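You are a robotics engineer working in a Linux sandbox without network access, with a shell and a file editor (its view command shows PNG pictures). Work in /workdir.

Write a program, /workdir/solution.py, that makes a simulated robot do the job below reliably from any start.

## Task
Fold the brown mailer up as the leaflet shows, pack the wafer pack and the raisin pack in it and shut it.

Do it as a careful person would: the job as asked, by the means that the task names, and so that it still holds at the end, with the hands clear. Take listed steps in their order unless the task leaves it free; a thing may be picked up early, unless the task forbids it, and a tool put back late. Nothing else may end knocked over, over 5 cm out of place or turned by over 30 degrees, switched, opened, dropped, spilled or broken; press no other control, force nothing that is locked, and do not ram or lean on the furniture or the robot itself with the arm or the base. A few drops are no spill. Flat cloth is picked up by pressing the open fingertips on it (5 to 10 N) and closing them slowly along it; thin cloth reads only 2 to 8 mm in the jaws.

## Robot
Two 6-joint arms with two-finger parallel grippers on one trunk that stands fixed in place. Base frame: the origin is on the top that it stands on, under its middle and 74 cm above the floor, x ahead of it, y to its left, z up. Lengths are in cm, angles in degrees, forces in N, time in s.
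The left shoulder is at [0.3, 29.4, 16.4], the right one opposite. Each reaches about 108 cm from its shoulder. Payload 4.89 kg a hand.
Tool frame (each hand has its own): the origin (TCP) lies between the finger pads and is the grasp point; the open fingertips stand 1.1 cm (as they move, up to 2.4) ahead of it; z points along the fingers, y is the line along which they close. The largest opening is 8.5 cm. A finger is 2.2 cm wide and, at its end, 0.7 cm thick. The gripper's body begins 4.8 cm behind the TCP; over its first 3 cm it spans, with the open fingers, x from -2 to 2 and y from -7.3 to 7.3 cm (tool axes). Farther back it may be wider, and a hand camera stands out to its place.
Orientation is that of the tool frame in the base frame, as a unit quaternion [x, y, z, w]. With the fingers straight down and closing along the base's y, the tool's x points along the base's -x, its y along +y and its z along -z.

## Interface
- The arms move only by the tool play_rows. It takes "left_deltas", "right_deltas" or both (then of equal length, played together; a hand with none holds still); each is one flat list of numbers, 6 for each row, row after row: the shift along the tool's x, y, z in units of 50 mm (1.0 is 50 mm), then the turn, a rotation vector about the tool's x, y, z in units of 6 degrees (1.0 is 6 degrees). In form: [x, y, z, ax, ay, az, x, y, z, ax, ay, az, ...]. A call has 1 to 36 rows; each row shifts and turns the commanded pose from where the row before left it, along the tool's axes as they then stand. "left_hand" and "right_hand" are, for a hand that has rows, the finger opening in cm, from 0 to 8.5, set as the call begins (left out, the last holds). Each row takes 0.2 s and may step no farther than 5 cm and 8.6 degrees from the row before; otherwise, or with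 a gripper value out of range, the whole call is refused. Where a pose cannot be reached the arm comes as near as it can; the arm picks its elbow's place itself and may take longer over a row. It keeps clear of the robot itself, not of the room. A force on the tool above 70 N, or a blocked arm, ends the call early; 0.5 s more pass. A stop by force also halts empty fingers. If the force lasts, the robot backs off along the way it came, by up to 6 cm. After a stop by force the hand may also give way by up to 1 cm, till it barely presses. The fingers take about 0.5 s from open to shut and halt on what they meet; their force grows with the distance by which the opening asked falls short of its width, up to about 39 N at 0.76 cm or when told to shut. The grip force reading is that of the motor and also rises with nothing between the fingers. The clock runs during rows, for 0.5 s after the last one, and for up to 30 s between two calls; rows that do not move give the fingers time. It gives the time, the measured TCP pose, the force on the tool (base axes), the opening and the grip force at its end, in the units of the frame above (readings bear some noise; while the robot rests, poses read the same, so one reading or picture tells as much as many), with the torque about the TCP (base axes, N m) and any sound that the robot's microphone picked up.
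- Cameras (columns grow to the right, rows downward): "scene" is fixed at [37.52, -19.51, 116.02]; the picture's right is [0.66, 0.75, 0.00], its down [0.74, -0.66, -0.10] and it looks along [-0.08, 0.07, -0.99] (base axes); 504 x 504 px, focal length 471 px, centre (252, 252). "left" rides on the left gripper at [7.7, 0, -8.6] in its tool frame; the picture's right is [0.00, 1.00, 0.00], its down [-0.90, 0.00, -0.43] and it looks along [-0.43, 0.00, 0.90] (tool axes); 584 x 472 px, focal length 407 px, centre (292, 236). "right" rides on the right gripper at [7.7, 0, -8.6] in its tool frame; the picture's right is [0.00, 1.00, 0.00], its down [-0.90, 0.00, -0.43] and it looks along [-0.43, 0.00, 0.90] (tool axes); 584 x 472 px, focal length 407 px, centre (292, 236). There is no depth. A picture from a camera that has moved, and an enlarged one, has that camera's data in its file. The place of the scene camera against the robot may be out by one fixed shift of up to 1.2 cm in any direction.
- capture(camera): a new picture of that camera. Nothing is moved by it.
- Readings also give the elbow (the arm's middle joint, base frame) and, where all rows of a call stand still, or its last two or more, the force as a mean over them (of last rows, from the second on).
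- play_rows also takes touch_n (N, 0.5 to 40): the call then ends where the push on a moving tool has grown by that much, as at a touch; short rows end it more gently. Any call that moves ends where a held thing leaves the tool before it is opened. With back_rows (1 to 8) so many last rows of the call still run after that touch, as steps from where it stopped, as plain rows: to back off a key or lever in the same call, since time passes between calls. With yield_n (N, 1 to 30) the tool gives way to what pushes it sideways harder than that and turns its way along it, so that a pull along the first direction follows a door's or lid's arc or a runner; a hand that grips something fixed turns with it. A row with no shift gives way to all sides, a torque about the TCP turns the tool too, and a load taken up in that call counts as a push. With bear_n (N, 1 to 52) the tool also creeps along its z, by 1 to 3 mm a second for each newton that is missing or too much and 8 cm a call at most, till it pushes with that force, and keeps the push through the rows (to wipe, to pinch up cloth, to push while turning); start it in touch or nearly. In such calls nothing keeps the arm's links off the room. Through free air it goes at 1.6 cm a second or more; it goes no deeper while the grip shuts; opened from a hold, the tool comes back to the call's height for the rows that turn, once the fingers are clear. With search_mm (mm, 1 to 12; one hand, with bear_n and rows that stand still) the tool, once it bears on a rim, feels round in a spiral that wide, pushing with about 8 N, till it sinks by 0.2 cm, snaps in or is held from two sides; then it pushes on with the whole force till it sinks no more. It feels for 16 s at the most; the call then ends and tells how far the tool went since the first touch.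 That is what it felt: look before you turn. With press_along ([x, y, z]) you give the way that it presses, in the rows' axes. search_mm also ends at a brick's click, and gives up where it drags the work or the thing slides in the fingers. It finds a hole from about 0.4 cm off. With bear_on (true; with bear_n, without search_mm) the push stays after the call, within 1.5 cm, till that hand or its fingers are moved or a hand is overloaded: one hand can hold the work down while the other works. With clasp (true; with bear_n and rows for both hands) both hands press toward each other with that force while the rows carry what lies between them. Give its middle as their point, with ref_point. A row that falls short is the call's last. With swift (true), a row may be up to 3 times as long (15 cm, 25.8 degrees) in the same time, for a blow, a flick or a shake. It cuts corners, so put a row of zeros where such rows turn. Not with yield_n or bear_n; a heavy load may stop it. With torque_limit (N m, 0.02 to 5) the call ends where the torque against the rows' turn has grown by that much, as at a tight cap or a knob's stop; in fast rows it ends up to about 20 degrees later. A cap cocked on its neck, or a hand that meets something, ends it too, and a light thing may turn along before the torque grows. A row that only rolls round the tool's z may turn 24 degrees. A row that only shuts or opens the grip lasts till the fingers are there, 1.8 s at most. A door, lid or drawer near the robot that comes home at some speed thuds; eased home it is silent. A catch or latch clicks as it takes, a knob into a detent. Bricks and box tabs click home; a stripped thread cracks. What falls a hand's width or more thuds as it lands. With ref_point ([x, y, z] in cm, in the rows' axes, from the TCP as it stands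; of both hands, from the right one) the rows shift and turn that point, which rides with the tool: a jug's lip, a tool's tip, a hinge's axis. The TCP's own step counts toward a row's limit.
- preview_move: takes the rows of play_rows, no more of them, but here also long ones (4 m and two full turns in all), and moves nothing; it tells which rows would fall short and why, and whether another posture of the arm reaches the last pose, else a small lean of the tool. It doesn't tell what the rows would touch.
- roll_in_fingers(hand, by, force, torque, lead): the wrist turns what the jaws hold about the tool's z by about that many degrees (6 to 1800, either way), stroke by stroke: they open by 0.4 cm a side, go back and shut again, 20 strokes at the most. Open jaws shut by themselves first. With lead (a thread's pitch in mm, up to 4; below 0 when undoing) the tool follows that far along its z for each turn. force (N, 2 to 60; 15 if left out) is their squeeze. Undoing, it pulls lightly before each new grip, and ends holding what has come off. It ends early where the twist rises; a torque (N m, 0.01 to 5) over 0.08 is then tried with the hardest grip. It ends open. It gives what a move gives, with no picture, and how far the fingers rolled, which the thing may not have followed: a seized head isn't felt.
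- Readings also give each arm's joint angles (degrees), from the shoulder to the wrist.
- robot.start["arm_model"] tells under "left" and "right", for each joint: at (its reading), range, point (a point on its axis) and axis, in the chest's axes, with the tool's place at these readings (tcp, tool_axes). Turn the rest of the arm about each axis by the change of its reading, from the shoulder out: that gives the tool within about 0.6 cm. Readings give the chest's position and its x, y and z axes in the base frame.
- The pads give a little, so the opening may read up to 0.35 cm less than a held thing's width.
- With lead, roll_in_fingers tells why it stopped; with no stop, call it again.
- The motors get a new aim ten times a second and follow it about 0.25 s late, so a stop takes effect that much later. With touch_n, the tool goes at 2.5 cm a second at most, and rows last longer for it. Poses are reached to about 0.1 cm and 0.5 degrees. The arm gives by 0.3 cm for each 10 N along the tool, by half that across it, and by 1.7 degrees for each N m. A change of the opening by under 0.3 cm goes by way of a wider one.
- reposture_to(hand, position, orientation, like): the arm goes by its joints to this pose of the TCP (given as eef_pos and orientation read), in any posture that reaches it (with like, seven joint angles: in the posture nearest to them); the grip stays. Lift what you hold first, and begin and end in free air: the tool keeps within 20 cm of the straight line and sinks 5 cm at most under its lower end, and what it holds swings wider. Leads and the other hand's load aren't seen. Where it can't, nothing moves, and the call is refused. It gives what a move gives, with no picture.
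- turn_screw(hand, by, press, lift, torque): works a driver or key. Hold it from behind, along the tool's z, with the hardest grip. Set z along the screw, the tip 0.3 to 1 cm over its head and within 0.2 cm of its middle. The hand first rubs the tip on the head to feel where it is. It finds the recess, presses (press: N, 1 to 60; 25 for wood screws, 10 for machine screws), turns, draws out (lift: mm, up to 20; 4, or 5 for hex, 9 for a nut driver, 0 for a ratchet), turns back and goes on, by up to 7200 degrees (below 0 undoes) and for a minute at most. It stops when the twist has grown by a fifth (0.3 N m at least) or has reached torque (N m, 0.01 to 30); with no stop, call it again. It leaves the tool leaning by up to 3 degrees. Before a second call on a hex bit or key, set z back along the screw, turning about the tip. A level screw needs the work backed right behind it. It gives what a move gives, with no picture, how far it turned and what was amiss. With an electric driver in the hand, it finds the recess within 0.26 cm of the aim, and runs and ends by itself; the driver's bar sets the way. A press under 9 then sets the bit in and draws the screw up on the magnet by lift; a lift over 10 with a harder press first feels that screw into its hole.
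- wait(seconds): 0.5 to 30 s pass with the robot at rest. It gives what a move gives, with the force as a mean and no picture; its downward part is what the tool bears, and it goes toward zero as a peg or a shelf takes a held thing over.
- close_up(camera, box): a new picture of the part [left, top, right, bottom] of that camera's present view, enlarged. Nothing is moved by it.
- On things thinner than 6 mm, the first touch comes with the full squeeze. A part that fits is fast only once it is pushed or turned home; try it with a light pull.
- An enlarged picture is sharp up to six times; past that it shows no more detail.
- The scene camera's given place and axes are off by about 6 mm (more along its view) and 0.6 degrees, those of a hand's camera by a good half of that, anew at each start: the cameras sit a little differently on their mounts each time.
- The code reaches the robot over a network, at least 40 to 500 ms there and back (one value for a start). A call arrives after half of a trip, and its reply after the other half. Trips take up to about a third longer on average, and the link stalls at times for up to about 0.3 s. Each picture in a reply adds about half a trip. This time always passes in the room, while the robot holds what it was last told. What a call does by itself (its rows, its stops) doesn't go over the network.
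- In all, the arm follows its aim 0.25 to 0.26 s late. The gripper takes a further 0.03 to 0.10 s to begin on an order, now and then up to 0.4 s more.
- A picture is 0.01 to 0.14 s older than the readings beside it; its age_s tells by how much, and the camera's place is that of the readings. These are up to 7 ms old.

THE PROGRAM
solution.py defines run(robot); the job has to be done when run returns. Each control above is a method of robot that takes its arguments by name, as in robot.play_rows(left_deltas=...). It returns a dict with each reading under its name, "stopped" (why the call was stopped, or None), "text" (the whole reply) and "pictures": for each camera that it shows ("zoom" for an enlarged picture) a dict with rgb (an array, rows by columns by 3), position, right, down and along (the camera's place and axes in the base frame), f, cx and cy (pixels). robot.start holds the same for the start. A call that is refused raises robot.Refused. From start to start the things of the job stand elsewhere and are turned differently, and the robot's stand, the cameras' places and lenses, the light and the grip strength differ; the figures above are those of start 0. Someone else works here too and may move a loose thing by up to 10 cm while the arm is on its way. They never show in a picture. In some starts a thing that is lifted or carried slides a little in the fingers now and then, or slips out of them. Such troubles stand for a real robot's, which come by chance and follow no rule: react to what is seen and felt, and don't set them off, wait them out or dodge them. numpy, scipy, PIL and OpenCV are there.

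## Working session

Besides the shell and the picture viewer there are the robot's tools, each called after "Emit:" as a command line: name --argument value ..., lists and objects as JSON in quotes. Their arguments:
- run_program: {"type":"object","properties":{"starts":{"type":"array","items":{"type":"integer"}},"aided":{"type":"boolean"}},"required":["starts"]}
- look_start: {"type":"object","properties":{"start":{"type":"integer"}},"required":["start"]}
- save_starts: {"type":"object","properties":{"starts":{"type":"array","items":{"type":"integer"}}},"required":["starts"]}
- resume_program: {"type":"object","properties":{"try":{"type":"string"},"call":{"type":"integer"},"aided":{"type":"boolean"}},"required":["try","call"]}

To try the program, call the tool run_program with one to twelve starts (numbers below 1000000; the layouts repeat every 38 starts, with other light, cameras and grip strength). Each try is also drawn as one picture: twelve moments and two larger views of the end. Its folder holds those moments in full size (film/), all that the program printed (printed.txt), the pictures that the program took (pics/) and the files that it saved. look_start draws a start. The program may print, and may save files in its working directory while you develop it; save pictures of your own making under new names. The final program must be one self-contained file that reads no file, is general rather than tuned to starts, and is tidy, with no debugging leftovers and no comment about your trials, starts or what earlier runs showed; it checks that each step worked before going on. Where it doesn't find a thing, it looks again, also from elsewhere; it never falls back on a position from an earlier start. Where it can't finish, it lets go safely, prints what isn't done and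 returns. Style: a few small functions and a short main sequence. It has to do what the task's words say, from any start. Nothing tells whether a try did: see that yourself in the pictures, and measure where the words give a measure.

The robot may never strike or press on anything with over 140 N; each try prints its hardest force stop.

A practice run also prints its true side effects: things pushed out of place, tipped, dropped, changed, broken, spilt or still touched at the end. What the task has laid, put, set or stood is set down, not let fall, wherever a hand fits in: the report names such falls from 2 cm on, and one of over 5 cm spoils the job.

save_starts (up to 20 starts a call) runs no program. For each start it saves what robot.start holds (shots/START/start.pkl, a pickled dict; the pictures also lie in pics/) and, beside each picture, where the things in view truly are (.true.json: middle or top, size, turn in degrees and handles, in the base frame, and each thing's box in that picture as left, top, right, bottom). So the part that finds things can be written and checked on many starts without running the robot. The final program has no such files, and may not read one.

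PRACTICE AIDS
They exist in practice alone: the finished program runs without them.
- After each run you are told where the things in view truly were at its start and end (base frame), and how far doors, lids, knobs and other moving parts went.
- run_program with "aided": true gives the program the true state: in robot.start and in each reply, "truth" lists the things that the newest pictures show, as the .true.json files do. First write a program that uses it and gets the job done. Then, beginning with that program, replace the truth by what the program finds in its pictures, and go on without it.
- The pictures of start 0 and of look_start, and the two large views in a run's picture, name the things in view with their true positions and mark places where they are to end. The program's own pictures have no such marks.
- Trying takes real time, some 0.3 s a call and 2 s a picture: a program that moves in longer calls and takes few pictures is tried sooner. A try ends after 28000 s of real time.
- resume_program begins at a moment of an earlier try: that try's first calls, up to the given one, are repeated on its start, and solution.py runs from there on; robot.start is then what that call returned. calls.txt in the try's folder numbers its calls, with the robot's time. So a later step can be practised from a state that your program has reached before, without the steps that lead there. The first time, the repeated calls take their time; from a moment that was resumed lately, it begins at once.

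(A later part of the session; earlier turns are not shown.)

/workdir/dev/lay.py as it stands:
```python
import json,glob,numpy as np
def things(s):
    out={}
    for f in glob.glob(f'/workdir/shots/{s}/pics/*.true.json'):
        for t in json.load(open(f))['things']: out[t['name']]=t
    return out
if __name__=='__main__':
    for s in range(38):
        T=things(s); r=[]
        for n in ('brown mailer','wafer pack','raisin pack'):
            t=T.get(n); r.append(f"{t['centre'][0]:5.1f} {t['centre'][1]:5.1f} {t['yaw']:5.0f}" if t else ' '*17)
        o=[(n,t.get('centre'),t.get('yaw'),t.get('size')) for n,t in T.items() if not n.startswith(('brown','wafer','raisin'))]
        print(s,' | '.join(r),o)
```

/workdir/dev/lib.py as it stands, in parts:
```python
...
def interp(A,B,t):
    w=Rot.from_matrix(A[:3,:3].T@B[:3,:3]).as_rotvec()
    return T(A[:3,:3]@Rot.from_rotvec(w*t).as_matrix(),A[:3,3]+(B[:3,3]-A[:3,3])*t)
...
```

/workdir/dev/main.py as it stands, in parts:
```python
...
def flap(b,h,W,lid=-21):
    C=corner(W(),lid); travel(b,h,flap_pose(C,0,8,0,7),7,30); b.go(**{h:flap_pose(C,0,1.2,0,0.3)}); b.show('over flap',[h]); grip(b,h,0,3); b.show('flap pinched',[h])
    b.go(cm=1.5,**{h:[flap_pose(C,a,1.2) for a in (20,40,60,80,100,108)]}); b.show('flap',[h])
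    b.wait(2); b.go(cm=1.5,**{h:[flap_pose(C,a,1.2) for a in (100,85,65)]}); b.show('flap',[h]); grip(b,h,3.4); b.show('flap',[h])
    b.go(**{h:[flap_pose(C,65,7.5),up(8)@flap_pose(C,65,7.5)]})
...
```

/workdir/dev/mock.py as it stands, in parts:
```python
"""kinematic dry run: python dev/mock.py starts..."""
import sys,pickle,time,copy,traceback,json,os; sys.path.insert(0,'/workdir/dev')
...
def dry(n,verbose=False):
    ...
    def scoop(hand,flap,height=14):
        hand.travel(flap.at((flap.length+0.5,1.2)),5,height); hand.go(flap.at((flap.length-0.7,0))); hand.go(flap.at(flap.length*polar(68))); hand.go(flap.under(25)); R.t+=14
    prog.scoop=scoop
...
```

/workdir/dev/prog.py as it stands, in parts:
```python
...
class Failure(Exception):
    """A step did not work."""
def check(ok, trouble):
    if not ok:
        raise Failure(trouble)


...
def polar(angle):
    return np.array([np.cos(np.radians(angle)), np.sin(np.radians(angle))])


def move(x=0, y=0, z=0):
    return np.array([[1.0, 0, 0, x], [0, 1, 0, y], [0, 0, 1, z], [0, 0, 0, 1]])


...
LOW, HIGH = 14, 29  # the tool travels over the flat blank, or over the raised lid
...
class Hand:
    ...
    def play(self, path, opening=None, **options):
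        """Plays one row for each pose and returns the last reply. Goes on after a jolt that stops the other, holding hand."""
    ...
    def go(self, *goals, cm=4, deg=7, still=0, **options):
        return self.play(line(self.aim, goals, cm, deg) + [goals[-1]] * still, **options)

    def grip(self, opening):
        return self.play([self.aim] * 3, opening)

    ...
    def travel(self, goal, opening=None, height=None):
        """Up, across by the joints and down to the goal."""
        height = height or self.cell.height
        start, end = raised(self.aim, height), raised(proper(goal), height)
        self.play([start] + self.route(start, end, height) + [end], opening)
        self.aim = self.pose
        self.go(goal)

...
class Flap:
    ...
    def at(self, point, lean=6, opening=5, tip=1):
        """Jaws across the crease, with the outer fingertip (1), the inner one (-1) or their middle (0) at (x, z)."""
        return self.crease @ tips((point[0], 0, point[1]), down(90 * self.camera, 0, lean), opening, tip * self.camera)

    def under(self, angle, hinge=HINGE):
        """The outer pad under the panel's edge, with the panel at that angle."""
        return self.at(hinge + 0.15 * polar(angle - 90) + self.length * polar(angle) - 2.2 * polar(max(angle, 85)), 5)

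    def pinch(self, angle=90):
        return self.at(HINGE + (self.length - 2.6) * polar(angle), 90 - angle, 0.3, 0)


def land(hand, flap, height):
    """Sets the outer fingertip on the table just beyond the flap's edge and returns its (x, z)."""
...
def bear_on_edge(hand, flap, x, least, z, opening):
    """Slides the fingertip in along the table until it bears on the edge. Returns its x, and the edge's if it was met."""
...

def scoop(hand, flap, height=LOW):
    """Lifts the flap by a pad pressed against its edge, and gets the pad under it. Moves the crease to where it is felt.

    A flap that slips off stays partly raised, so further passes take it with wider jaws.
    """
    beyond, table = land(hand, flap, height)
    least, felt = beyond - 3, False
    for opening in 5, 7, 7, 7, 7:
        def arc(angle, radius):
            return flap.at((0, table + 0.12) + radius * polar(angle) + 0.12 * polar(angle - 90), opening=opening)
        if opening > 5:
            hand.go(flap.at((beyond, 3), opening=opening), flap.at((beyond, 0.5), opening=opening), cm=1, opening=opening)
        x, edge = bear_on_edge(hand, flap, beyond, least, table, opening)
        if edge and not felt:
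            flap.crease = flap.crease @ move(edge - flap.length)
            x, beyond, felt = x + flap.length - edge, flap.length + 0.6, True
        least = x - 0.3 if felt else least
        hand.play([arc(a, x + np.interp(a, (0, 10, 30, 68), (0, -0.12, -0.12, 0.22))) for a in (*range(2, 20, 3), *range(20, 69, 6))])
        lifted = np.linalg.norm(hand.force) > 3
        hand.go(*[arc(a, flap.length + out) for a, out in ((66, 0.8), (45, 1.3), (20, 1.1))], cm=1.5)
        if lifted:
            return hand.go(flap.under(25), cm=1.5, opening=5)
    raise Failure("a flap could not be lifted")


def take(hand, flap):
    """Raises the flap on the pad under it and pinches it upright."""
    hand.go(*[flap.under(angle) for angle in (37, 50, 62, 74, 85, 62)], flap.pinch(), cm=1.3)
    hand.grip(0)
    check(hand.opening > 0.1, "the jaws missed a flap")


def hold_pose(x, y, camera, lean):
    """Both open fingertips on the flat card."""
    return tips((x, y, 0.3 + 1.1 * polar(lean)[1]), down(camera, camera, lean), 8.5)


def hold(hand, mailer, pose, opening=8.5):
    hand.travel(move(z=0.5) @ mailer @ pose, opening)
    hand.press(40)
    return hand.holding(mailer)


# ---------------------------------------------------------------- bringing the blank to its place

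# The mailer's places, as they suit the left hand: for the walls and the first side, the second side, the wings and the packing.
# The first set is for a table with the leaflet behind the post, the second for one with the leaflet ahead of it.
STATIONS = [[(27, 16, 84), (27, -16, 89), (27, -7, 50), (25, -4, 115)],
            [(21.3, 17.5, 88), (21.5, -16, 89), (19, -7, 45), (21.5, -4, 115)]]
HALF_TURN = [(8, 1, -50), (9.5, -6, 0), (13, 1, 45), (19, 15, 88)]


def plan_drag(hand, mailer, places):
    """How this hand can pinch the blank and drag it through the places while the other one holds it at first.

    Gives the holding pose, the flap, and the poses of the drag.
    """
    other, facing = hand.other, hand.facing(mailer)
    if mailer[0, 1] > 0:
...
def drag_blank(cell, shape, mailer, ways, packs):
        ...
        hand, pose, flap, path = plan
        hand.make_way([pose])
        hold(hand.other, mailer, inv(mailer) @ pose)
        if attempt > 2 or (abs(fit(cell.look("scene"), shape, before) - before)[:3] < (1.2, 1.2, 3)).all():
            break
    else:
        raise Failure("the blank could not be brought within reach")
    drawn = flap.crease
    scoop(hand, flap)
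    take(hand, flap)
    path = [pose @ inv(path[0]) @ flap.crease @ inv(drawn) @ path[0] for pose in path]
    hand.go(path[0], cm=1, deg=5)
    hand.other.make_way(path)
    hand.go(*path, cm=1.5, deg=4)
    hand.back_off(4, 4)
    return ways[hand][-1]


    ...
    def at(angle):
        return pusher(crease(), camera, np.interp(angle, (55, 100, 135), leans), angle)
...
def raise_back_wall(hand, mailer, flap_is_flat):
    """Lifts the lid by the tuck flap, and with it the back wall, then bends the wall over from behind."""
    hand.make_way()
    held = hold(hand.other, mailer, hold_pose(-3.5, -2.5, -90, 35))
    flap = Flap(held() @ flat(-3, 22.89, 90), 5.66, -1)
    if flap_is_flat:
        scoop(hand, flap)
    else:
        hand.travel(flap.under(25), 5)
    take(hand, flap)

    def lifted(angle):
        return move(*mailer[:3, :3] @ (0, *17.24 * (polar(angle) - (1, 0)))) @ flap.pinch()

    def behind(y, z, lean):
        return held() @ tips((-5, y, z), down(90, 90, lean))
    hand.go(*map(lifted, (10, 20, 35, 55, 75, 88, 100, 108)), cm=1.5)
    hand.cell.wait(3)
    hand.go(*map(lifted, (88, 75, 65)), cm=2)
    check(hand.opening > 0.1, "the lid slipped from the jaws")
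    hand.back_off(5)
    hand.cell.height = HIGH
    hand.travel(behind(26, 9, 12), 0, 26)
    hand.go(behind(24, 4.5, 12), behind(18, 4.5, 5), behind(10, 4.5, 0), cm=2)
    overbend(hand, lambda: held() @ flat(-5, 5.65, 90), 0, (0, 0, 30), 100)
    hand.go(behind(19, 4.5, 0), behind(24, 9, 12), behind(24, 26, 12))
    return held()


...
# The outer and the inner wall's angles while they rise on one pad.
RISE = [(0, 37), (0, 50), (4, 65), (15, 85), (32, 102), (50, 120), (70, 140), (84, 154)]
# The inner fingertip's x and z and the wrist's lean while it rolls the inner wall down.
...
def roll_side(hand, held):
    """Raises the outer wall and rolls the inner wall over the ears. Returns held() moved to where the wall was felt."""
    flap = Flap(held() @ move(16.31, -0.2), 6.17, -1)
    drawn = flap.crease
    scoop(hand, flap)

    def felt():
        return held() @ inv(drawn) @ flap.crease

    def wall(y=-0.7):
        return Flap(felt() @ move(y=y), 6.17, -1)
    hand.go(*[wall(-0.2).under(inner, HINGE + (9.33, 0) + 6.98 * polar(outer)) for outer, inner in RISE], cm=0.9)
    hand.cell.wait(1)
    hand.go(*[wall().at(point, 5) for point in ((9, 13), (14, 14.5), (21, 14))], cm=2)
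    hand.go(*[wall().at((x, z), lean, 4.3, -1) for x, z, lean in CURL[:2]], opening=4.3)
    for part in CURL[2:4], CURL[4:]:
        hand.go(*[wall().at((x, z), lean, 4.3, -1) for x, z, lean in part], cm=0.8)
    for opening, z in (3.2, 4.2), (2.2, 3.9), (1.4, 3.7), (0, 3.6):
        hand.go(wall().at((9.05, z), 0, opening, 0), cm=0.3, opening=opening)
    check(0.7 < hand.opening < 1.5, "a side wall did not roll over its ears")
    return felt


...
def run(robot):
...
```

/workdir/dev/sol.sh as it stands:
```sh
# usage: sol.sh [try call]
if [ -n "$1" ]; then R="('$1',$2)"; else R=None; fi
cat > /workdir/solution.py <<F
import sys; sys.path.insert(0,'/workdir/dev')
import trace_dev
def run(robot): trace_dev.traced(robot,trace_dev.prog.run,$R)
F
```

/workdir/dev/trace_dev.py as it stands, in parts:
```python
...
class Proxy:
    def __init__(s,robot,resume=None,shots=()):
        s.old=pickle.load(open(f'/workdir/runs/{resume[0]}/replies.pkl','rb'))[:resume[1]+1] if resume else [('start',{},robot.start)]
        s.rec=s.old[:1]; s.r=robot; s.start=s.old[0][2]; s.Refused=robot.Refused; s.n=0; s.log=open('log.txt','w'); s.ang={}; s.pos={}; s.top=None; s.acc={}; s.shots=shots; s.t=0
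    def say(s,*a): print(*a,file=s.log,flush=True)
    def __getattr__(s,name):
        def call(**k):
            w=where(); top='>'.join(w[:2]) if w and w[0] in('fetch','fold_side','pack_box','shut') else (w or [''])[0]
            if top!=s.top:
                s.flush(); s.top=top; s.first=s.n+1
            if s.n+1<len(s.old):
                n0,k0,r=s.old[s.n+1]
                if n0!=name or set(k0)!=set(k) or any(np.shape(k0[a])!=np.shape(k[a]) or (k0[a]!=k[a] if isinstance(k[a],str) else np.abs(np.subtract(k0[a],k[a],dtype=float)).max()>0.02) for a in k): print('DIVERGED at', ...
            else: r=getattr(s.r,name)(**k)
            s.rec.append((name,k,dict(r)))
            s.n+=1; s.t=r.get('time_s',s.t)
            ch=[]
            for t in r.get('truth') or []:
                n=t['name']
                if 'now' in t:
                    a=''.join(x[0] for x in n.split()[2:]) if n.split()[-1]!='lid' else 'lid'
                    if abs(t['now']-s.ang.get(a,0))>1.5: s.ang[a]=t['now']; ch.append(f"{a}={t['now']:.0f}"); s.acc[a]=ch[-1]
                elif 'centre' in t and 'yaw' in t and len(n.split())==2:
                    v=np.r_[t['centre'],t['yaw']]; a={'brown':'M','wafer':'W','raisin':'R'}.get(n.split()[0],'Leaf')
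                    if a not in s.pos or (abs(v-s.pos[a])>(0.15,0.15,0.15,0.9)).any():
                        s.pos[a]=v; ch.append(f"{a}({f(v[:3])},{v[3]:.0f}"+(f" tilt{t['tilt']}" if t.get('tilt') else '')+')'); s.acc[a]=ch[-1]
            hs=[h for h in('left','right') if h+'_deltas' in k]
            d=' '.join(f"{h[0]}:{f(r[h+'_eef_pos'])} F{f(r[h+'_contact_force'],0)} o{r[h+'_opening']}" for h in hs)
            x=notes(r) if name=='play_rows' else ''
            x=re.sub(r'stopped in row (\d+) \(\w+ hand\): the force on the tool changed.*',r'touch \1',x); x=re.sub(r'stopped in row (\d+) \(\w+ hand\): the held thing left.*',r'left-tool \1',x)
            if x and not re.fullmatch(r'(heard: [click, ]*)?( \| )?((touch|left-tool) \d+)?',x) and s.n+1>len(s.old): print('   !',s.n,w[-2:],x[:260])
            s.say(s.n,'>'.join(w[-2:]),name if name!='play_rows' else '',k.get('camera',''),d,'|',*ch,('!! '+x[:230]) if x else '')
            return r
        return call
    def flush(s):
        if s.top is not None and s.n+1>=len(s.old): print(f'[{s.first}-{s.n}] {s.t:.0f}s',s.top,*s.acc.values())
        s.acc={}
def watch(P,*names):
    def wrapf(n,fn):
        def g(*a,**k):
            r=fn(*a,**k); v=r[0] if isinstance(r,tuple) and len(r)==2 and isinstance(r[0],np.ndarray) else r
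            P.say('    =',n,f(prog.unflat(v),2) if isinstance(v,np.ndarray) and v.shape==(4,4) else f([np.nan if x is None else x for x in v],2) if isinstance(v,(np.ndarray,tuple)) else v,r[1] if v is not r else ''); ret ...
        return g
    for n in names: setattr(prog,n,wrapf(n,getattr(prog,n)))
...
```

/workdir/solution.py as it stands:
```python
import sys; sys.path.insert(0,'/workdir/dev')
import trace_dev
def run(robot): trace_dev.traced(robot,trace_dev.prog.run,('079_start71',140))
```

```bash
cd /workdir && sed -n '/^141 /,$p' runs/082_start71/log.txt | cut -c1-170
```

```text
141 hold>travel   r:21.9,-25.4,29.1 F0,0,0 o0.0 | bw=94 
142 hold>travel   r:21.9,-25.5,3.5 F0,0,0 o0.0 | 
143 hold>press   r:21.8,-25.4,2.9 F-2,-0,7 o0.0 | 
144 hold>press   r:21.8,-25.4,2.9 F-8,-3,42 o0.0 | 
145    l:20.0,-0.8,12.7 F0,-0,0 o8.53 | 
146 fold_ears>travel   l:9.8,-2.1,27.7 F-1,0,-1 o0.01 | 
147 fold_ears>travel   l:9.7,-2.3,3.4 F-0,-0,0 o0.01 | 
148 fold_side>fold_ears   l:16.6,-3.4,3.4 F-0,0,0 o0.01 | rbe=38 
149 fold_side>fold_ears   l:17.7,-11.0,4.2 F1,-1,-0 o0.01 | rbe=164 bw=92 
150 fold_side>fold_ears wait   | 
151 fold_side>fold_ears   l:19.4,-6.6,10.1 F0,-0,-1 o0.01 | rbe=92 
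152 fold_ears>travel   l:30.1,-6.9,10.9 F0,0,-1 o0.01 | 
153 fold_ears>travel   l:30.0,-7.0,3.7 F0,0,1 o0.01 | 
154 fold_side>fold_ears   l:23.3,-4.5,3.8 F0,2,0 o0.01 | rfe=53 
155 fold_side>fold_ears   l:23.6,-10.5,5.2 F-0,1,1 o0.01 | rfe=154 fw=81 
156 fold_side>fold_ears wait   | 
157 fold_side>fold_ears   l:22.4,-6.9,10.6 F-0,0,1 o0.01 | rfe=86 
158 land>travel   l:20.2,2.8,14.2 F-0,0,0 o4.95 | 
159 land>travel   l:20.3,2.9,3.4 F1,-1,0 o4.95 | 
160 scoop>land   l:20.3,2.8,2.8 F0,0,-0 o4.95 | 
161 scoop>land   l:20.3,2.9,2.4 F-1,1,-0 o4.95 | !! touch 6
    = land 6.67,0.05 
162 scoop>bear_on_edge   l:20.3,2.9,2.4 F2,-1,3 o4.95 | 
163 scoop>bear_on_edge   l:20.2,2.3,2.4 F-1,4,3 o5.07 | 
164 scoop>bear_on_edge   l:20.2,2.1,2.3 F-1,18,7 o5.2 | 
    = bear_on_edge 5.32,6.17 
165 roll_side>scoop   l:20.4,-1.4,7.8 F-2,6,8 o5.09 | M(20.8,-17.9,0.2,92) riw=59 rwt=8 
166 roll_side>scoop   l:20.2,3.1,4.8 F0,0,1 o4.96 | riw=26 rwt=0 
167 roll_side>scoop   l:20.3,1.7,2.7 F-1,-1,1 o4.96 | 
168 fold_side>roll_side   l:21.1,-13.6,11.4 F-1,0,1 o4.96 | riw=58 rwt=11 rfe=88 row=82 
169 fold_side>roll_side wait   | 
170 fold_side>roll_side   l:20.9,0.8,16.3 F0,-0,0 o4.96 | riw=30 rwt=1 row=41 
171 fold_side>roll_side   l:20.7,4.0,10.2 F-0,0,0 o4.28 | 
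172 fold_side>roll_side   l:21.2,-4.6,11.3 F1,1,1 o4.24 | riw=36 rwt=3 row=75 rfe=86 
173 fold_side>roll_side   l:21.4,-8.5,6.7 F2,-2,1 o4.33 | rwt=11 riw=128 row=89 rfe=89 
174 fold_side>roll_side   l:21.5,-8.8,6.7 F1,-3,6 o3.25 | rwt=14 riw=133 
175 fold_side>roll_side   l:21.4,-9.0,6.7 F0,-6,6 o2.23 | M(20.8,-17.8,0.2,93) rwt=24 riw=131 
176 fold_side>roll_side   l:21.5,-9.0,6.4 F-0,-10,6 o1.48 | rwt=36 riw=128 
177 fold_side>roll_side   l:21.4,-8.9,6.2 F0,-5,5 o1.07 | rwt=48 rbe=90 
178 seat_tabs>grip   l:21.4,-8.9,6.2 F1,-2,-0 o1.97 | rwt=43 riw=121 
179 fold_side>seat_tabs   l:19.2,-9.0,5.2 F2,-2,1 o2.03 | riw=124 
180 seat_tabs>grip   l:19.1,-8.9,5.2 F2,2,0 o0.93 | rwt=56 
181 seat_tabs>grip   l:19.1,-8.9,5.2 F2,-2,-0 o1.02 | riw=122 
182 fold_side>seat_tabs   l:19.2,-8.9,4.5 F1,4,7 o0.96 | riw=120 rwt=59 
183 fold_side>seat_tabs   l:19.2,-8.8,4.1 F0,0,6 o0.91 | 
184 fold_side>seat_tabs   l:19.2,-8.9,3.8 F0,4,6 o0.91 | 
185 fold_side>seat_tabs   l:19.2,-8.9,3.6 F-4,1,15 o0.91 | rwt=61 
186 fold_side>seat_tabs   l:19.2,-8.8,3.5 F-3,2,23 o0.91 | riw=115 rwt=65 
187 fold_side>seat_tabs   l:19.3,-8.8,3.4 F-8,5,37 o0.91 | riw=112 rwt=68 
188 seat_tabs>grip   l:19.3,-8.8,3.4 F-5,7,42 o0.91 | 
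189 seat_tabs>grip   l:19.3,-8.8,3.5 F-1,0,4 o1.0 | riw=114 rwt=66 
190 fold_side>seat_tabs   l:19.3,-8.9,3.3 F-6,6,40 o1.09 | riw=110 rwt=69 
191 seat_tabs>grip   l:19.4,-8.8,3.3 F-6,8,39 o0.93 | fw=82 
192 seat_tabs>grip   l:19.3,-8.9,3.4 F-1,0,2 o1.09 | riw=111 rwt=67 
193 fold_side>seat_tabs   l:19.3,-8.9,3.3 F-8,6,40 o1.1 | 
194 seat_tabs>grip   l:19.4,-8.8,3.3 F-6,10,42 o0.89 | riw=110 rwt=70 
195 seat_tabs>grip   l:19.3,-8.9,3.2 F-5,6,36 o1.08 | riw=99 rwt=81 !! heard: click, click
196 fold_side>seat_tabs   l:19.2,-9.0,5.3 F0,0,1 o2.99 | rwt=83 riw=97 
197 fold_side>seat_tabs   l:23.3,-8.8,11.1 F0,-0,-0 o2.99 | 
198 take_over>travel   l:25.2,-8.7,13.9 F-1,-0,-0 o4.02 | 
199 take_over>travel   l:25.0,-8.7,10.4 F0,-1,1 o4.02 | 
200 take_over   l:21.7,-8.7,4.3 F1,-0,-0 o4.02 | 
201 take_over>grip   l:21.8,-8.7,4.3 F0,-1,0 o0.96 | 
202 rest>travel   r:29.8,-25.0,27.9 F-0,0,-1 o0.0 | 
203 rest>travel   r:30.0,-25.0,28.1 F0,-0,0 o0.0 | 
204 slide_box   l:22.3,24.9,4.3 F-1,-2,10 o0.96 | M(21.1,15.9,0.2,91) 
205 slide_box>press   l:22.2,25.0,4.2 F-4,-2,29 o0.96 | 
206 slide_box>press   l:22.3,25.0,4.2 F-4,-1,24 o0.96 | 
207 fold_ears>travel   r:11.2,-0.5,28.9 F-0,0,-2 o0.0 | 
208 fold_ears>travel   r:11.4,-0.3,3.8 F-0,-0,-1 o0.0 | 
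209 fold_side>fold_ears   r:18.1,1.2,3.5 F-0,0,-0 o0.0 | lbe=39 
210 fold_side>fold_ears   r:18.8,8.9,4.4 F0,1,0 o0.0 | lbe=158 
211 fold_side>fold_ears wait   | 
212 fold_side>fold_ears   r:20.9,4.7,10.2 F0,0,-0 o0.0 | lbe=89 
213 fold_ears>travel   r:31.3,5.8,11.2 F0,-0,-0 o0.0 | 
214 fold_ears>travel   r:31.4,5.7,3.6 F-0,0,0 o0.0 | 
215 fold_side>fold_ears   r:24.8,2.8,3.7 F2,-0,-1 o0.0 | 
216 fold_side>fold_ears   r:24.7,8.7,5.2 F-1,-0,-1 o0.0 | 
217 fold_side>fold_ears wait   | 
218 fold_side>fold_ears   r:23.8,4.9,10.5 F0,1,-0 o0.0 | 
219 land>travel   r:22.2,-4.8,14.0 F-0,0,0 o4.93 | 
220 land>travel   r:21.9,-4.7,3.3 F-0,-1,-0 o4.93 | 
221 scoop>land   r:22.0,-4.7,2.9 F0,-1,-0 o4.93 | 
222 scoop>land   r:22.0,-4.7,2.4 F0,-0,2 o4.93 | !! touch 7
    = land 6.67,0.07 
223 scoop>bear_on_edge   r:22.0,-4.6,2.4 F-1,-1,4 o5.0 | 
224 scoop>bear_on_edge   r:22.0,-4.0,2.4 F0,-6,1 o5.08 | 
225 scoop>bear_on_edge   r:22.1,-3.8,2.4 F-2,-14,3 o5.16 | M(21.2,16.2,0.2,91) 
226 scoop>bear_on_edge   r:22.1,-3.7,2.3 F1,-18,4 o5.2 | 
    = bear_on_edge 5.17,6.01 
227 roll_side>scoop   r:22.1,-0.1,7.6 F-0,-1,2 o5.0 | liw=55 lwt=11 
228 roll_side>scoop   r:22.2,-4.8,4.9 F-0,0,-0 o4.94 | liw=25 lwt=0 
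229 roll_side>scoop   r:22.0,-3.5,2.5 F0,0,1 o7.1 | M(21.1,16.2,0.2,90) 
230 scoop>bear_on_edge   r:22.0,-3.5,2.0 F-0,-0,-0 o7.1 | 
231 scoop>bear_on_edge   r:22.0,-2.7,2.0 F-0,1,2 o7.1 | 
232 scoop>bear_on_edge   r:22.0,-2.2,2.0 F-0,1,1 o7.1 | 
233 scoop>bear_on_edge   r:22.0,-2.0,2.0 F0,-6,3 o7.16 | M(21.1,16.1,0.2,91) 
    = bear_on_edge 5.03,nan 
234 roll_side>scoop   r:22.0,1.1,7.1 F0,-1,0 o7.09 | liw=48 lwt=9 low=10 
235 roll_side>scoop   r:22.0,-3.7,4.6 F0,1,-0 o7.09 | liw=25 lwt=0 low=-0 
236 roll_side>scoop   r:22.0,-3.7,2.5 F-1,-0,-0 o7.09 | 
237 scoop>bear_on_edge   r:22.0,-3.6,2.0 F0,-0,2 o7.09 | 
238 scoop>bear_on_edge   r:22.1,-2.8,2.0 F0,-0,0 o7.09 | 
239 scoop>bear_on_edge   r:22.0,-2.2,2.0 F1,-0,3 o7.09 | 
240 scoop>bear_on_edge   r:22.1,-2.0,2.0 F-1,-10,5 o7.24 | 
241 scoop>bear_on_edge   r:22.1,-1.9,2.0 F0,-13,6 o7.28 | 
    = bear_on_edge 4.73,nan 
242 roll_side>scoop   r:22.0,1.1,6.8 F-1,-0,0 o7.09 | liw=47 lwt=9 low=11 
243 roll_side>scoop   r:22.0,-3.8,4.7 F-0,-1,-0 o7.09 | liw=25 lwt=0 low=-0 
244 roll_side>scoop   r:22.0,-3.7,2.6 F0,-0,-0 o7.09 | 
245 scoop>bear_on_edge   r:22.0,-3.7,2.0 F-0,0,-0 o7.09 | 
246 scoop>bear_on_edge   r:22.0,-2.9,2.0 F-1,-0,0 o7.09 | 
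247 scoop>bear_on_edge   r:22.0,-2.4,2.0 F1,-1,2 o7.11 | 
248 scoop>bear_on_edge   r:22.0,-2.0,1.9 F-1,-9,4 o7.22 | 
249 scoop>bear_on_edge   r:22.0,-1.8,2.1 F1,-14,7 o7.35 | liw=28 
250 scoop>bear_on_edge   r:22.0,-1.7,2.0 F0,-16,7 o7.35 | 
    = bear_on_edge 4.43,5.21 
251 roll_side>scoop   r:21.9,1.3,6.5 F-0,-1,-0 o7.09 | liw=48 lwt=9 low=11 
252 roll_side>scoop   r:22.0,-3.8,4.8 F-1,0,1 o7.09 | liw=25 lwt=0 low=-0 
253 roll_side>scoop   r:22.1,-3.6,2.6 F1,0,-0 o7.09 | M(21.2,16.1,0.2,90) 
254 scoop>bear_on_edge   r:22.1,-3.7,2.1 F1,0,0 o7.09 | 
255 scoop>bear_on_edge   r:22.0,-2.8,2.0 F-1,0,0 o7.09 | 
256 scoop>bear_on_edge   r:22.0,-2.4,2.0 F-1,0,2 o7.09 | M(21.2,16.1,0.2,91) 
257 scoop>bear_on_edge   r:22.0,-2.0,2.0 F-0,-7,4 o7.21 | 
258 scoop>bear_on_edge   r:22.0,-1.8,2.1 F1,-15,6 o7.35 | liw=28 
    = bear_on_edge 4.44,5.18 
259 roll_side>scoop   r:21.9,1.2,6.5 F-0,-1,0 o7.08 | liw=47 lwt=9 low=11 
260 roll_side>scoop   r:22.1,-3.7,4.5 F-0,1,0 o7.08 | M(21.2,16.1,0.2,90) liw=25 lwt=-0 low=0 
261 back_off>grip   l:22.2,25.0,3.1 F-1,1,-0 o2.95 | 
262 let_go>back_off   l:24.4,25.1,6.9 F1,-0,0 o2.95 | 
263 make_way>travel   l:33.4,36.2,35.4 F-1,-1,0 o2.95 | M(24.2,16.1,0.2,74) 
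264 make_way>travel   l:34.0,36.0,36.0 F0,0,-1 o2.95 | 
265 back_off>grip   r:22.0,-3.8,4.5 F-0,0,1 o8.51 | 
266 let_go>back_off   r:22.0,-4.5,9.6 F0,-0,-0 o8.51 | 
267 make_way>travel   r:33.9,-36.1,36.1 F1,-0,-0 o8.51 | 
268 make_way>travel   r:34.1,-36.0,35.9 F1,0,1 o8.51 | 
```

```bash
cd /workdir && python - <<'E'
s=open('dev/prog.py').read()
old=s[s.index("def scoop(hand"):s.index("def hold_pose(")]
new='''def take(hand, flap):
    """Raises the flap on the pad under it and pinches it upright. Returns whether it is held."""
    hand.go(*[flap.under(angle) for angle in (37, 50, 62, 74, 85, 62)], flap.pinch(), cm=1.3)
    hand.grip(0)
    return hand.opening > 0.1


def scoop(hand, flap, height=LOW):
    """Lifts the flap by a pad pressed against its edge, gets the pad under it and takes it. Moves the crease to where it is felt.

    A flap that slips off stays partly raised, so further passes take it with wider jaws.
    """
    beyond, table = land(hand, flap, height)
    least, felt = beyond - 3, False
    for opening in 5, 7, 7, 7, 7:
        def arc(angle, radius):
            return flap.at((0, table + 0.12) + radius * polar(angle) + 0.12 * polar(angle - 90), opening=opening)
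        if opening > 5:
            hand.go(*[flap.at(point, opening=7) for point in ((3.5, 7), (beyond, 6), (beyond, 0.5))], cm=1.5, opening=7)
        x, edge = bear_on_edge(hand, flap, beyond, least, table, opening)
        if edge and not felt:
            flap.crease = flap.crease @ move(edge - flap.length)
            x, beyond, felt = x + flap.length - edge, flap.length + 0.6, True
        least = x - 0.3 if felt else least
        hand.play([arc(a, x + np.interp(a, (0, 10, 30, 68), (0, -0.12, -0.12, 0.22))) for a in (*range(2, 20, 3), *range(20, 69, 6))])
        hand.go(*[arc(a, flap.length + out) for a, out in ((66, 0.8), (45, 1.3), (20, 1.1))], cm=1.5)
        hand.go(flap.under(25), cm=1.5, opening=5)
        if take(hand, flap):
            return
    raise Failure("a flap could not be lifted")


'''
s=s.replace(old,new)
s=s.replace("""    scoop(hand, flap)
    take(hand, flap)
    path =""","""    scoop(hand, flap)
    path =""")
s=s.replace("""    if flap_is_flat:
        scoop(hand, flap)
    else:
        hand.travel(flap.under(25), 5)
    take(hand, flap)
""","""    if not flap_is_flat:
        hand.travel(flap.under(25), 5)
    if flap_is_flat or not take(hand, flap):
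        scoop(hand, flap)
""")
s=s.replace("RISE = [(0, 37), (0, 50), (4, 65),","RISE = [(4, 65),")
s=s.replace("""    hand.go(*[wall(-0.2).under(inner,""","""    hand.grip(5)
    hand.go(*[wall(-0.2).under(inner,""")
open('dev/prog.py','w').write(s)
m=open('dev/mock.py').read()
m=m.replace("hand.go(flap.under(25)); R.t+=14","hand.go(flap.under(25)); R.t+=14; prog.take(hand,flap)")
open('dev/mock.py','w').write(m)
E
python dev/mock.py 33; grep -n "def traced" -A3 dev/trace_dev.py
```

```text
33 ok x-29..52 758s 286 calls cpu 15 DRAGl(-5,15)@0/90 rP:r15 DRAGl(-1,6)@3/72 wB:l30 rB:r8 | drag_blank>make_way>travel:r:other=-1.7 raise_back_wall>overbend:r:other=-2.0 hold>travel:r:lid=-1.8 hold>press:r:lid=-1.8 fold_ears:l:post=-0.9 take_over>rest>travel:r:lid=-1.8 slide_box:l:lid=-2.0 slide_box>press:l:lid=-1.3
58:def traced(robot,fn,resume=None):
59-    P=Proxy(robot,resume); watch(P,'fit','find_box','find_blank','spot_pack','search_blank','look_into','land','bear_on_edge')
60-    lg=prog.let_go
61-    def let_go(cell):
```

```bash
cd /workdir && python - <<'E'
import pickle
s=open('dev/prog.py').read()
cur=s[s.index("def take(hand"):s.index("def hold_pose(")]
old='''def scoop(hand, flap, height=LOW):
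    beyond, table = land(hand, flap, height)
    least, felt = beyond - 3, False
    for opening in 5, 7, 7, 7, 7:
        def arc(angle, radius):
            return flap.at((0, table + 0.12) + radius * polar(angle) + 0.12 * polar(angle - 90), opening=opening)
        if opening > 5:
            hand.go(flap.at((beyond, 3), opening=opening), flap.at((beyond, 0.5), opening=opening), cm=1, opening=opening)
        x, edge = bear_on_edge(hand, flap, beyond, least, table, opening)
        if edge and not felt:
            flap.crease = flap.crease @ move(edge - flap.length)
            x, beyond, felt = x + flap.length - edge, flap.length + 0.6, True
        least = x - 0.3 if felt else least
        hand.play([arc(a, x + np.interp(a, (0, 10, 30, 68), (0, -0.12, -0.12, 0.22))) for a in (*range(2, 20, 3), *range(20, 69, 6))])
        lifted = np.linalg.norm(hand.force) > 3
        hand.go(*[arc(a, flap.length + out) for a, out in ((66, 0.8), (45, 1.3), (20, 1.1))], cm=1.5)
        if lifted:
            return hand.go(flap.under(25), cm=1.5, opening=5)
    raise Failure("a flap could not be lifted")


def take(hand, flap):
    hand.go(*[flap.under(angle) for angle in (37, 50, 62, 74, 85, 62)], flap.pinch(), cm=1.3)
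    hand.grip(0)
    check(hand.opening > 0.1, "the jaws missed a flap")


'''
o=s.replace(cur,old).replace("""    scoop(hand, flap)
    path =""","""    scoop(hand, flap)
    take(hand, flap)
    path =""").replace("""    if not flap_is_flat:
        hand.travel(flap.under(25), 5)
    if flap_is_flat or not take(hand, flap):
        scoop(hand, flap)
""","""    if flap_is_flat:
        scoop(hand, flap)
    else:
        hand.travel(flap.under(25), 5)
    take(hand, flap)
""").replace("RISE = [(4, 65),","RISE = [(0, 37), (0, 50), (4, 65),").replace("""    hand.grip(5)
    hand.go(*[wall(-0.2).under(inner,""","""    hand.go(*[wall(-0.2).under(inner,""")
pickle.dump([(0,o)],open('runs/082_start71/versions.pkl','wb'))
t=open('dev/trace_dev.py').read()
t=t.replace("s.rec=s.old[:1];","""s.versions=[v for v in (pickle.load(open(f'/workdir/runs/{resume[0]}/versions.pkl','rb')) if resume else []) if v[0]<resume[1]]+[(len(s.old)-1,open('/workdir/dev/prog.py').read())]; s.cells=[]
        s.rec=s.old[:1];""")
t=t.replace("    def say(s,*a):","""    def swap(s):
        for n,src in s.versions:
            if n==s.n:
                keep={k:getattr(prog,k) for k in ('Failure','Cell','Hand','Flap')}
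                exec(compile(src,'/workdir/dev/prog.py','exec'),vars(prog))
                for k,c in keep.items():
                    for a,v in vars(getattr(prog,k)).items():
                        if not a.startswith('__') or a=='__init__': setattr(c,a,v)
                    setattr(prog,k,c)
                instrument(s)
    def say(s,*a):""")
t=t.replace("""('!! '+x[:230]) if x else '')
""","""('!! '+x[:230]) if x else '')
            s.swap()
""")
i=t.index("def traced(")
t=t[:i]+'''def instrument(P):
    watch(P,'fit','find_box','find_blank','spot_pack','search_blank','look_into','land','bear_on_edge')
    lg=prog.let_go
    def let_go(cell):
        e=sys.exc_info()[1]; print('FAILED at call',P.n,repr(e),'@','>'.join(f'{x.name}:{x.lineno}' for x in traceback.extract_tb(e.__traceback__)[1:])); lg(cell)
    prog.let_go=let_go
def traced(robot,fn,resume=None):
    P=Proxy(robot,resume); P.swap()
    try: prog.run(P)
    except Exception as e:
        print('FAILED',repr(e),'@','>'.join(f'{x.name}:{x.lineno}' for x in traceback.extract_tb(e.__traceback__)[1:]))
    P.flush(); pickle.dump(P.rec,open('replies.pkl','wb')); pickle.dump(P.versions,open('versions.pkl','wb'))
'''
open('dev/trace_dev.py','w').write(t)
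E
cat > dev/replay.py <<'E'
"""offline check that a recorded run replays: python dev/replay.py run call"""
import sys,os; sys.path.insert(0,'/workdir/dev'); os.chdir('/tmp')
import trace_dev
class R:
    class Refused(Exception): pass
    def __getattr__(s,n): print('reached live call',n); os._exit(0)
R.start=None
trace_dev.traced(R(),None,(sys.argv[1],int(sys.argv[2])))
E
python -u dev/replay.py 082_start71 218; bash dev/sol.sh 082_start71 218
```

```text
[207-218] 460s fold_side>fold_ears lbe=89
reached live call play_rows
```

Emit:
resume_program --try "runs/082_start71" --call 218 --aided true

```text
start 71: the program ran to its end; ended at 592 s after 66 calls; force stops 0; side effects: none; picture: runs/083_start71/film.png
truly, at the start (base frame, cm): brown mailer middle [0.9, 17.6, 0.2], turned -107.0 degrees; wafer pack middle [29.2, 49.3, 0.9], turned 37.0 degrees; brown mailer inside top [1.3, 17.5, 0.3], turned -107.0 degrees; raisin pack middle [7.9, -20.4, 0.9], turned 50.0 degrees; mailer leaflet middle [46.0, 3.1, 13.3], turned -89.0 degrees; brown mailer tuck flap middle [25.5, 10.2, 0.2], turned to -0.0 degrees (shut 90.0, open 0.0)
truly, at the end (base frame, cm): brown mailer middle [18.9, 6.8, 0.2], turned 135.0 degrees; wafer pack middle [29.2, 49.3, 0.9], turned 37.0 degrees; brown mailer inside top [18.7, 6.5, 0.3], turned 135.0 degrees; raisin pack middle [28.1, -45.2, 0.9], turned 60.0 degrees; brown mailer tuck flap middle [15.7, 3.6, 20.2], turned to 0.7 degrees (shut 90.0, open 0.0); brown mailer left lid wing middle [22.9, -4.1, 12.0], turned to 4.6 degrees (shut 90.0, open 0.0); brown mailer front wall middle [23.1, 11.0, 3.3], turned to 84.7 degrees (shut 90.0, open 0.0); brown mailer right front ear middle [15.0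, 15.6, 3.4], turned to 89.5 degrees (shut 90.0, open 0.0); brown mailer right wall top middle [12.5, 13.2, 6.5], turned to 83.2 degrees (shut 90.0, open 0.0); brown mailer right lid wing middle [7.9, 10.6, 12.0], turned to 1.2 degrees (shut 90.0, open 0.0); mailer leaflet middle [46.0, 3.1, 13.3], turned -89.0 degrees; brown mailer lid middle [15.3, 3.1, 11.9], turned to 2.8 degrees (shut 90.0, open 0.0)
truly, parts that move: brown mailer tuck flap turns from 90 (shut) to 0 (open) degrees: -0 at the start, -0 to 0.8 on the way, 0.7 at the end; brown mailer right wall top turns from 90 (shut) to 0 (open) degrees: -1.3 at the start, -1.3 to 84.6 on the way, 83.2 at the end; brown mailer right inner wall turns from 90 (shut) to 0 (open) degrees: 1.5 at the start, 1 to 133.4 on the way, 96.1 at the end; brown mailer right outer wall turns from 90 (shut) to 0 (open) degrees: -0 at the start, -0.1 to 90.5 on the way, 89.6 at the end; brown mailer right front ear turns from 90 (shut) to 0 (open) degrees: -34.1 at the start, -34.1 to 154.2 on the way, 89.5 at the end; brown mailer right back ear turns from 90 (shut) to 0 (open) degrees: -35.2 at the start, -35.2 to 164.2 on the way, 89.5 at the end; brown mailer front wall turns from 90 (shut) to 0 (open) degrees: 92.7 at the start, 80.3 to 92.7 on the way, 84.7 at the end; brown mailer right lid wing turns from 90 (shut) to 0 (open) degrees: 0.6 at the start, 0.1 to 1.3 on the way, 1.2 at the end
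[207-218] 460s fold_side>fold_ears lbe=89
[219-241] 510s fold_side>roll_side M(21.2,15.9,0.2,91) liw=129 lwt=41 low=89 fw=84
[242-257] 531s fold_side>seat_tabs lwt=89 liw=92
[258-259] 537s rest
[260-263] 545s slide_box M(18.9,6.8,0.2,135)
[264-271] 564s fold_wing M(19.1,6.7,0.3,136 tilt1) llw=8 lid=8 rwt=84
FAILED at call 276 Failure('the jaws missed the tuck flap') @ fold_box:1168>fold_tuck_flap:1070>check:22
[272-276] 576s fold_tuck_flap M(19.1,6.7,0.2,135 tilt1) lid=3 llw=5
Not done: folding the mailer, packing it, shutting it (the jaws missed the tuck flap)
[277-284] 592s let_go M(18.9,6.8,0.2,135)
```

```bash
cd /workdir && sed -n '/^219 /,$p' runs/083_start71/log.txt | cut -c1-170; grep -n "fold_wing\|fold_tuck\|slide_box" runs/076_start5/log.txt | cut -c1-170
```

```text
219 land>travel   r:22.2,-4.9,14.0 F0,0,0 o4.97 | 
220 land>travel   r:22.0,-4.7,3.4 F0,0,0 o4.97 | 
221 scoop>land   r:22.1,-4.6,2.9 F-0,0,0 o4.97 | 
222 scoop>land   r:22.2,-4.6,2.4 F-1,1,0 o4.97 | !! touch 7
    = land 6.67,0.06 
223 scoop>bear_on_edge   r:22.2,-4.6,2.4 F-0,-0,3 o4.97 | 
224 scoop>bear_on_edge   r:22.1,-4.0,2.4 F0,-7,3 o5.08 | M(21.2,16.1,0.2,91) 
225 scoop>bear_on_edge   r:22.1,-3.8,2.3 F0,-15,3 o5.17 | 
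    = bear_on_edge 5.35,6.08 
226 roll_side>scoop   r:22.1,-0.2,7.9 F0,-6,7 o5.02 | M(21.2,16.3,0.2,91) liw=57 lwt=10 
227 roll_side>scoop   r:22.1,-4.7,5.0 F0,0,1 o4.95 | liw=24 lwt=-0 
228 roll_side>scoop   r:22.1,-3.4,2.9 F-1,-0,-0 o4.99 | M(21.1,16.1,0.2,91) 
229 scoop>take   r:22.1,-0.1,6.2 F-0,-0,0 o4.99 | liw=50 lwt=8 low=9 
230 take>grip   r:22.1,-0.1,6.2 F-1,-4,1 o0.32 | liw=74 lwt=12 low=4 
231 roll_side>grip   r:22.1,-0.1,6.2 F-1,-2,-0 o5.08 | liw=54 lwt=6 low=7 
232 fold_side>roll_side   r:21.7,12.1,11.4 F1,-0,1 o5.08 | liw=63 lwt=9 low=82 
233 fold_side>roll_side wait   | 
234 fold_side>roll_side   r:22.6,-2.4,16.4 F0,0,0 o5.04 | liw=36 lwt=1 low=40 
235 fold_side>roll_side   r:22.7,-5.5,10.2 F-0,-0,-0 o4.33 | 
236 fold_side>roll_side   r:22.4,3.0,11.4 F-1,-1,1 o4.33 | liw=43 lwt=3 low=73 
237 fold_side>roll_side   r:22.4,6.9,6.8 F0,1,3 o4.42 | lwt=10 liw=122 low=86 
238 fold_side>roll_side   r:22.4,7.2,6.6 F1,3,2 o3.24 | M(21.2,15.9,0.2,91) liw=134 low=89 
239 fold_side>roll_side   r:22.4,7.2,6.4 F-1,6,3 o2.28 | lwt=17 liw=136 fw=84 
240 fold_side>roll_side   r:22.4,7.3,6.3 F-1,6,4 o1.7 | lwt=25 liw=134 
241 fold_side>roll_side   r:22.4,7.1,6.2 F-3,-0,7 o1.27 | lwt=41 liw=129 
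242 seat_tabs>grip   r:22.5,7.1,6.2 F-0,2,0 o2.09 | lwt=35 liw=127 
243 fold_side>seat_tabs   r:20.2,7.1,5.1 F1,3,1 o2.09 | liw=129 lwt=37 
244 seat_tabs>grip   r:20.2,6.9,5.1 F2,-4,0 o0.93 | liw=123 lwt=56 
245 seat_tabs>grip   r:20.1,7.1,5.1 F1,-1,0 o1.22 | lwt=50 
246 fold_side>seat_tabs   r:20.2,7.0,4.5 F-0,-3,7 o1.15 | lwt=54 
247 fold_side>seat_tabs   r:20.2,7.0,4.2 F1,-4,5 o1.12 | liw=122 
248 fold_side>seat_tabs   r:20.2,7.0,3.9 F0,-1,-1 o1.12 | lwt=56 !! left-tool 3
249 fold_side>seat_tabs   r:20.2,7.0,3.7 F1,1,6 o1.12 | 
250 fold_side>seat_tabs   r:20.2,7.0,3.6 F-2,-5,15 o1.09 | liw=117 lwt=61 
251 fold_side>seat_tabs   r:20.2,7.0,3.5 F-2,-3,22 o1.09 | liw=109 lwt=70 
252 fold_side>seat_tabs   r:20.3,7.0,3.4 F-4,-5,35 o1.09 | 
253 seat_tabs>grip   r:20.3,7.0,3.4 F-2,-8,36 o0.92 | 
254 seat_tabs>grip   r:20.3,7.0,3.5 F-0,-2,3 o1.05 | liw=113 lwt=66 
255 fold_side>seat_tabs   r:20.3,7.0,3.2 F-6,-5,33 o1.12 | liw=92 lwt=89 !! heard: click, click
256 fold_side>seat_tabs   r:20.2,7.0,5.5 F0,0,0 o3.02 | 
257 fold_side>seat_tabs   r:24.2,7.2,11.2 F-0,-0,-0 o3.02 | 
258 rest>travel   r:30.0,-24.9,29.0 F1,1,-1 o3.02 | 
259 rest>travel   r:30.0,-25.1,28.0 F-0,1,1 o3.02 | 
260 slide_box   l:22.2,25.0,4.0 F0,-0,-0 o0.94 | M(21.2,15.9,0.4,91 tilt1) 
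261 slide_box   l:13.2,14.0,4.3 F0,0,-1 o0.94 | M(18.8,6.8,0.7,135 tilt1) 
262 slide_box>press   l:13.4,14.1,3.7 F-0,2,6 o0.94 | M(18.9,6.8,0.2,135) 
263 slide_box>press   l:13.4,14.0,3.7 F-4,4,27 o0.94 | 
264 fold_wing>travel   r:21.8,-15.5,28.9 F-0,1,-0 o5.02 | 
265 fold_wing>travel   r:21.9,-15.4,9.4 F1,-0,-0 o5.02 | 
266 fold_wing   r:18.2,-4.4,11.8 F-0,-1,-1 o5.02 | M(19.1,6.7,0.3,136 tilt1) llw=8 lid=14 
267 fold_wing   r:18.2,-4.3,11.9 F-1,-0,-1 o3.0 | lid=8 
268 fold_wing   r:18.3,-4.3,11.9 F-1,-0,0 o1.48 | 
269 fold_wing   r:18.3,-4.3,11.9 F-0,-0,-1 o0.82 | 
270 fold_wing wait   | 
271 fold_wing   r:23.9,-9.1,12.0 F-1,-0,0 o4.98 | rwt=84 
272 fold_tuck_flap>travel   r:12.4,-8.4,29.0 F0,0,0 o6.97 | M(19.1,6.7,0.2,135 tilt1) lid=3 
273 fold_tuck_flap>travel   r:11.3,-7.3,29.0 F-0,1,-0 o6.97 | 
274 fold_tuck_flap>travel   r:11.1,-7.3,25.7 F0,0,-1 o6.97 | llw=5 
275 fold_tuck_flap   r:13.2,-5.2,19.7 F0,1,0 o6.97 | 
276 fold_tuck_flap>grip   r:13.2,-5.2,19.7 F0,0,0 o0.0 | 
277 back_off>grip   l:13.4,14.1,3.0 F3,2,7 o2.91 | 
278 let_go>back_off   l:14.8,15.8,6.6 F1,1,-0 o2.91 | M(18.9,6.8,0.2,135) 
279 make_way>travel   l:33.7,35.6,35.6 F-0,1,-0 o2.91 | 
280 make_way>travel   l:34.0,36.1,35.9 F0,-0,1 o2.91 | 
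281 back_off>grip   r:13.2,-5.2,19.7 F-0,0,0 o1.99 | 
282 let_go>back_off   r:11.7,-6.8,24.3 F0,0,0 o1.99 | 
283 make_way>travel   r:34.0,-36.1,35.9 F0,1,-0 o1.99 | 
284 make_way>travel   r:34.0,-36.0,36.0 F0,-0,-0 o1.99 | 
235:214 slide_box   r:27.8,-24.9,4.3 F0,-0,0 o0.92 | M(26.9,-15.9,0.3,89) 
236:215 slide_box>press   r:27.8,-25.1,4.1 F-5,-0,22 o0.92 | 
237:216 slide_box>press   r:27.8,-25.1,4.1 F-4,0,20 o0.92 | 
290:268 slide_box   r:27.8,-25.0,3.9 F2,-2,4 o0.9 | 
291:269 slide_box   r:21.9,-14.6,4.0 F0,-0,-1 o0.9 | M(26.9,-7.0,0.3,50) 
292:270 slide_box>press   r:22.0,-14.5,3.8 F-3,-1,15 o0.9 | 
293:271 slide_box>press   r:22.0,-14.5,3.8 F-2,0,24 o0.9 | 
294:272 fold_wing>travel   l:27.8,15.5,28.9 F0,-1,0 o5.02 | 
295:273 fold_wing>travel   l:27.7,15.7,9.5 F0,0,0 o5.02 | 
296:274 fold_wing   l:25.2,4.3,11.8 F1,0,0 o5.06 | rlw=138 lid=-20 
297:275 fold_wing   l:25.3,4.2,12.0 F2,0,1 o3.02 | rlw=144 lid=-25 
298:276 fold_wing   l:25.3,4.3,12.0 F-0,-0,0 o1.53 | rlw=159 lid=-22 
299:277 fold_wing   l:25.3,4.3,12.0 F-1,0,-0 o0.71 | rlw=172 lid=-18 
300:278 fold_wing wait   | 
301:279 fold_wing   l:30.5,9.6,12.1 F-0,0,-0 o5.02 | rlw=98 
302:280 fold_tuck_flap>travel   l:18.9,7.6,29.1 F0,0,0 o7.05 | M(27.1,-7.0,0.2,50) lid=-20 
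303:281 fold_tuck_flap>travel   l:17.9,6.5,29.2 F0,1,-1 o7.05 | 
304:282 fold_tuck_flap>travel   l:17.9,6.7,25.6 F0,0,0 o7.08 | 
305:283 fold_tuck_flap   l:20.1,4.6,19.4 F-0,1,1 o7.05 | 
306:284 fold_tuck_flap>grip   l:20.2,4.5,19.4 F-1,-0,1 o0.29 | 
307:285 fold_tuck_flap   l:24.3,1.2,16.7 F-1,-2,4 o0.29 | tf=110 lid=-18 
308:286 fold_tuck_flap wait   | 
309:287 fold_tuck_flap   l:23.3,2.1,19.1 F-2,1,3 o0.29 | tf=63 
310:288 fold_tuck_flap>grip   l:23.2,2.1,19.1 F0,0,-1 o3.41 | tf=61 
311:289 fold_tuck_flap   l:26.2,-0.6,32.0 F-0,1,-0 o3.41 | 
320:298 slide_box   l:21.9,14.4,4.3 F-0,0,-1 o0.92 | M(26.9,6.9,0.4,130) 
321:299 slide_box>press   l:22.0,14.5,3.9 F-2,-2,12 o0.92 | M(27.1,7.0,0.2,130) 
322:300 slide_box>press   l:22.0,14.5,3.9 F-5,-1,26 o0.92 | 
323:301 fold_wing>travel   r:28.0,-15.6,28.9 F1,-0,-1 o5.0 | 
324:302 fold_wing>travel   r:27.7,-15.5,9.4 F1,-0,-2 o5.0 | 
325:303 fold_wing   r:25.1,-4.2,11.8 F2,-0,0 o5.07 | llw=140 lid=-20 
326:304 fold_wing   r:25.1,-4.1,11.9 F1,-1,0 o3.04 | llw=148 lid=-24 
327:305 fold_wing   r:25.2,-4.2,11.9 F-0,1,-1 o1.51 | llw=160 lid=-23 
328:306 fold_wing   r:25.2,-4.2,11.9 F-0,-0,0 o0.77 | llw=172 lid=-19 
329:307 fold_wing wait   | 
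330:308 fold_wing   r:30.4,-9.6,12.0 F0,-0,1 o4.98 | llw=99 
333:311 slide_box   l:22.0,14.6,4.0 F0,-0,1 o0.92 | 
334:312 slide_box   l:29.6,11.8,4.3 F-0,0,-1 o0.92 | M(25.0,4.0,0.5,65 tilt1) 
```

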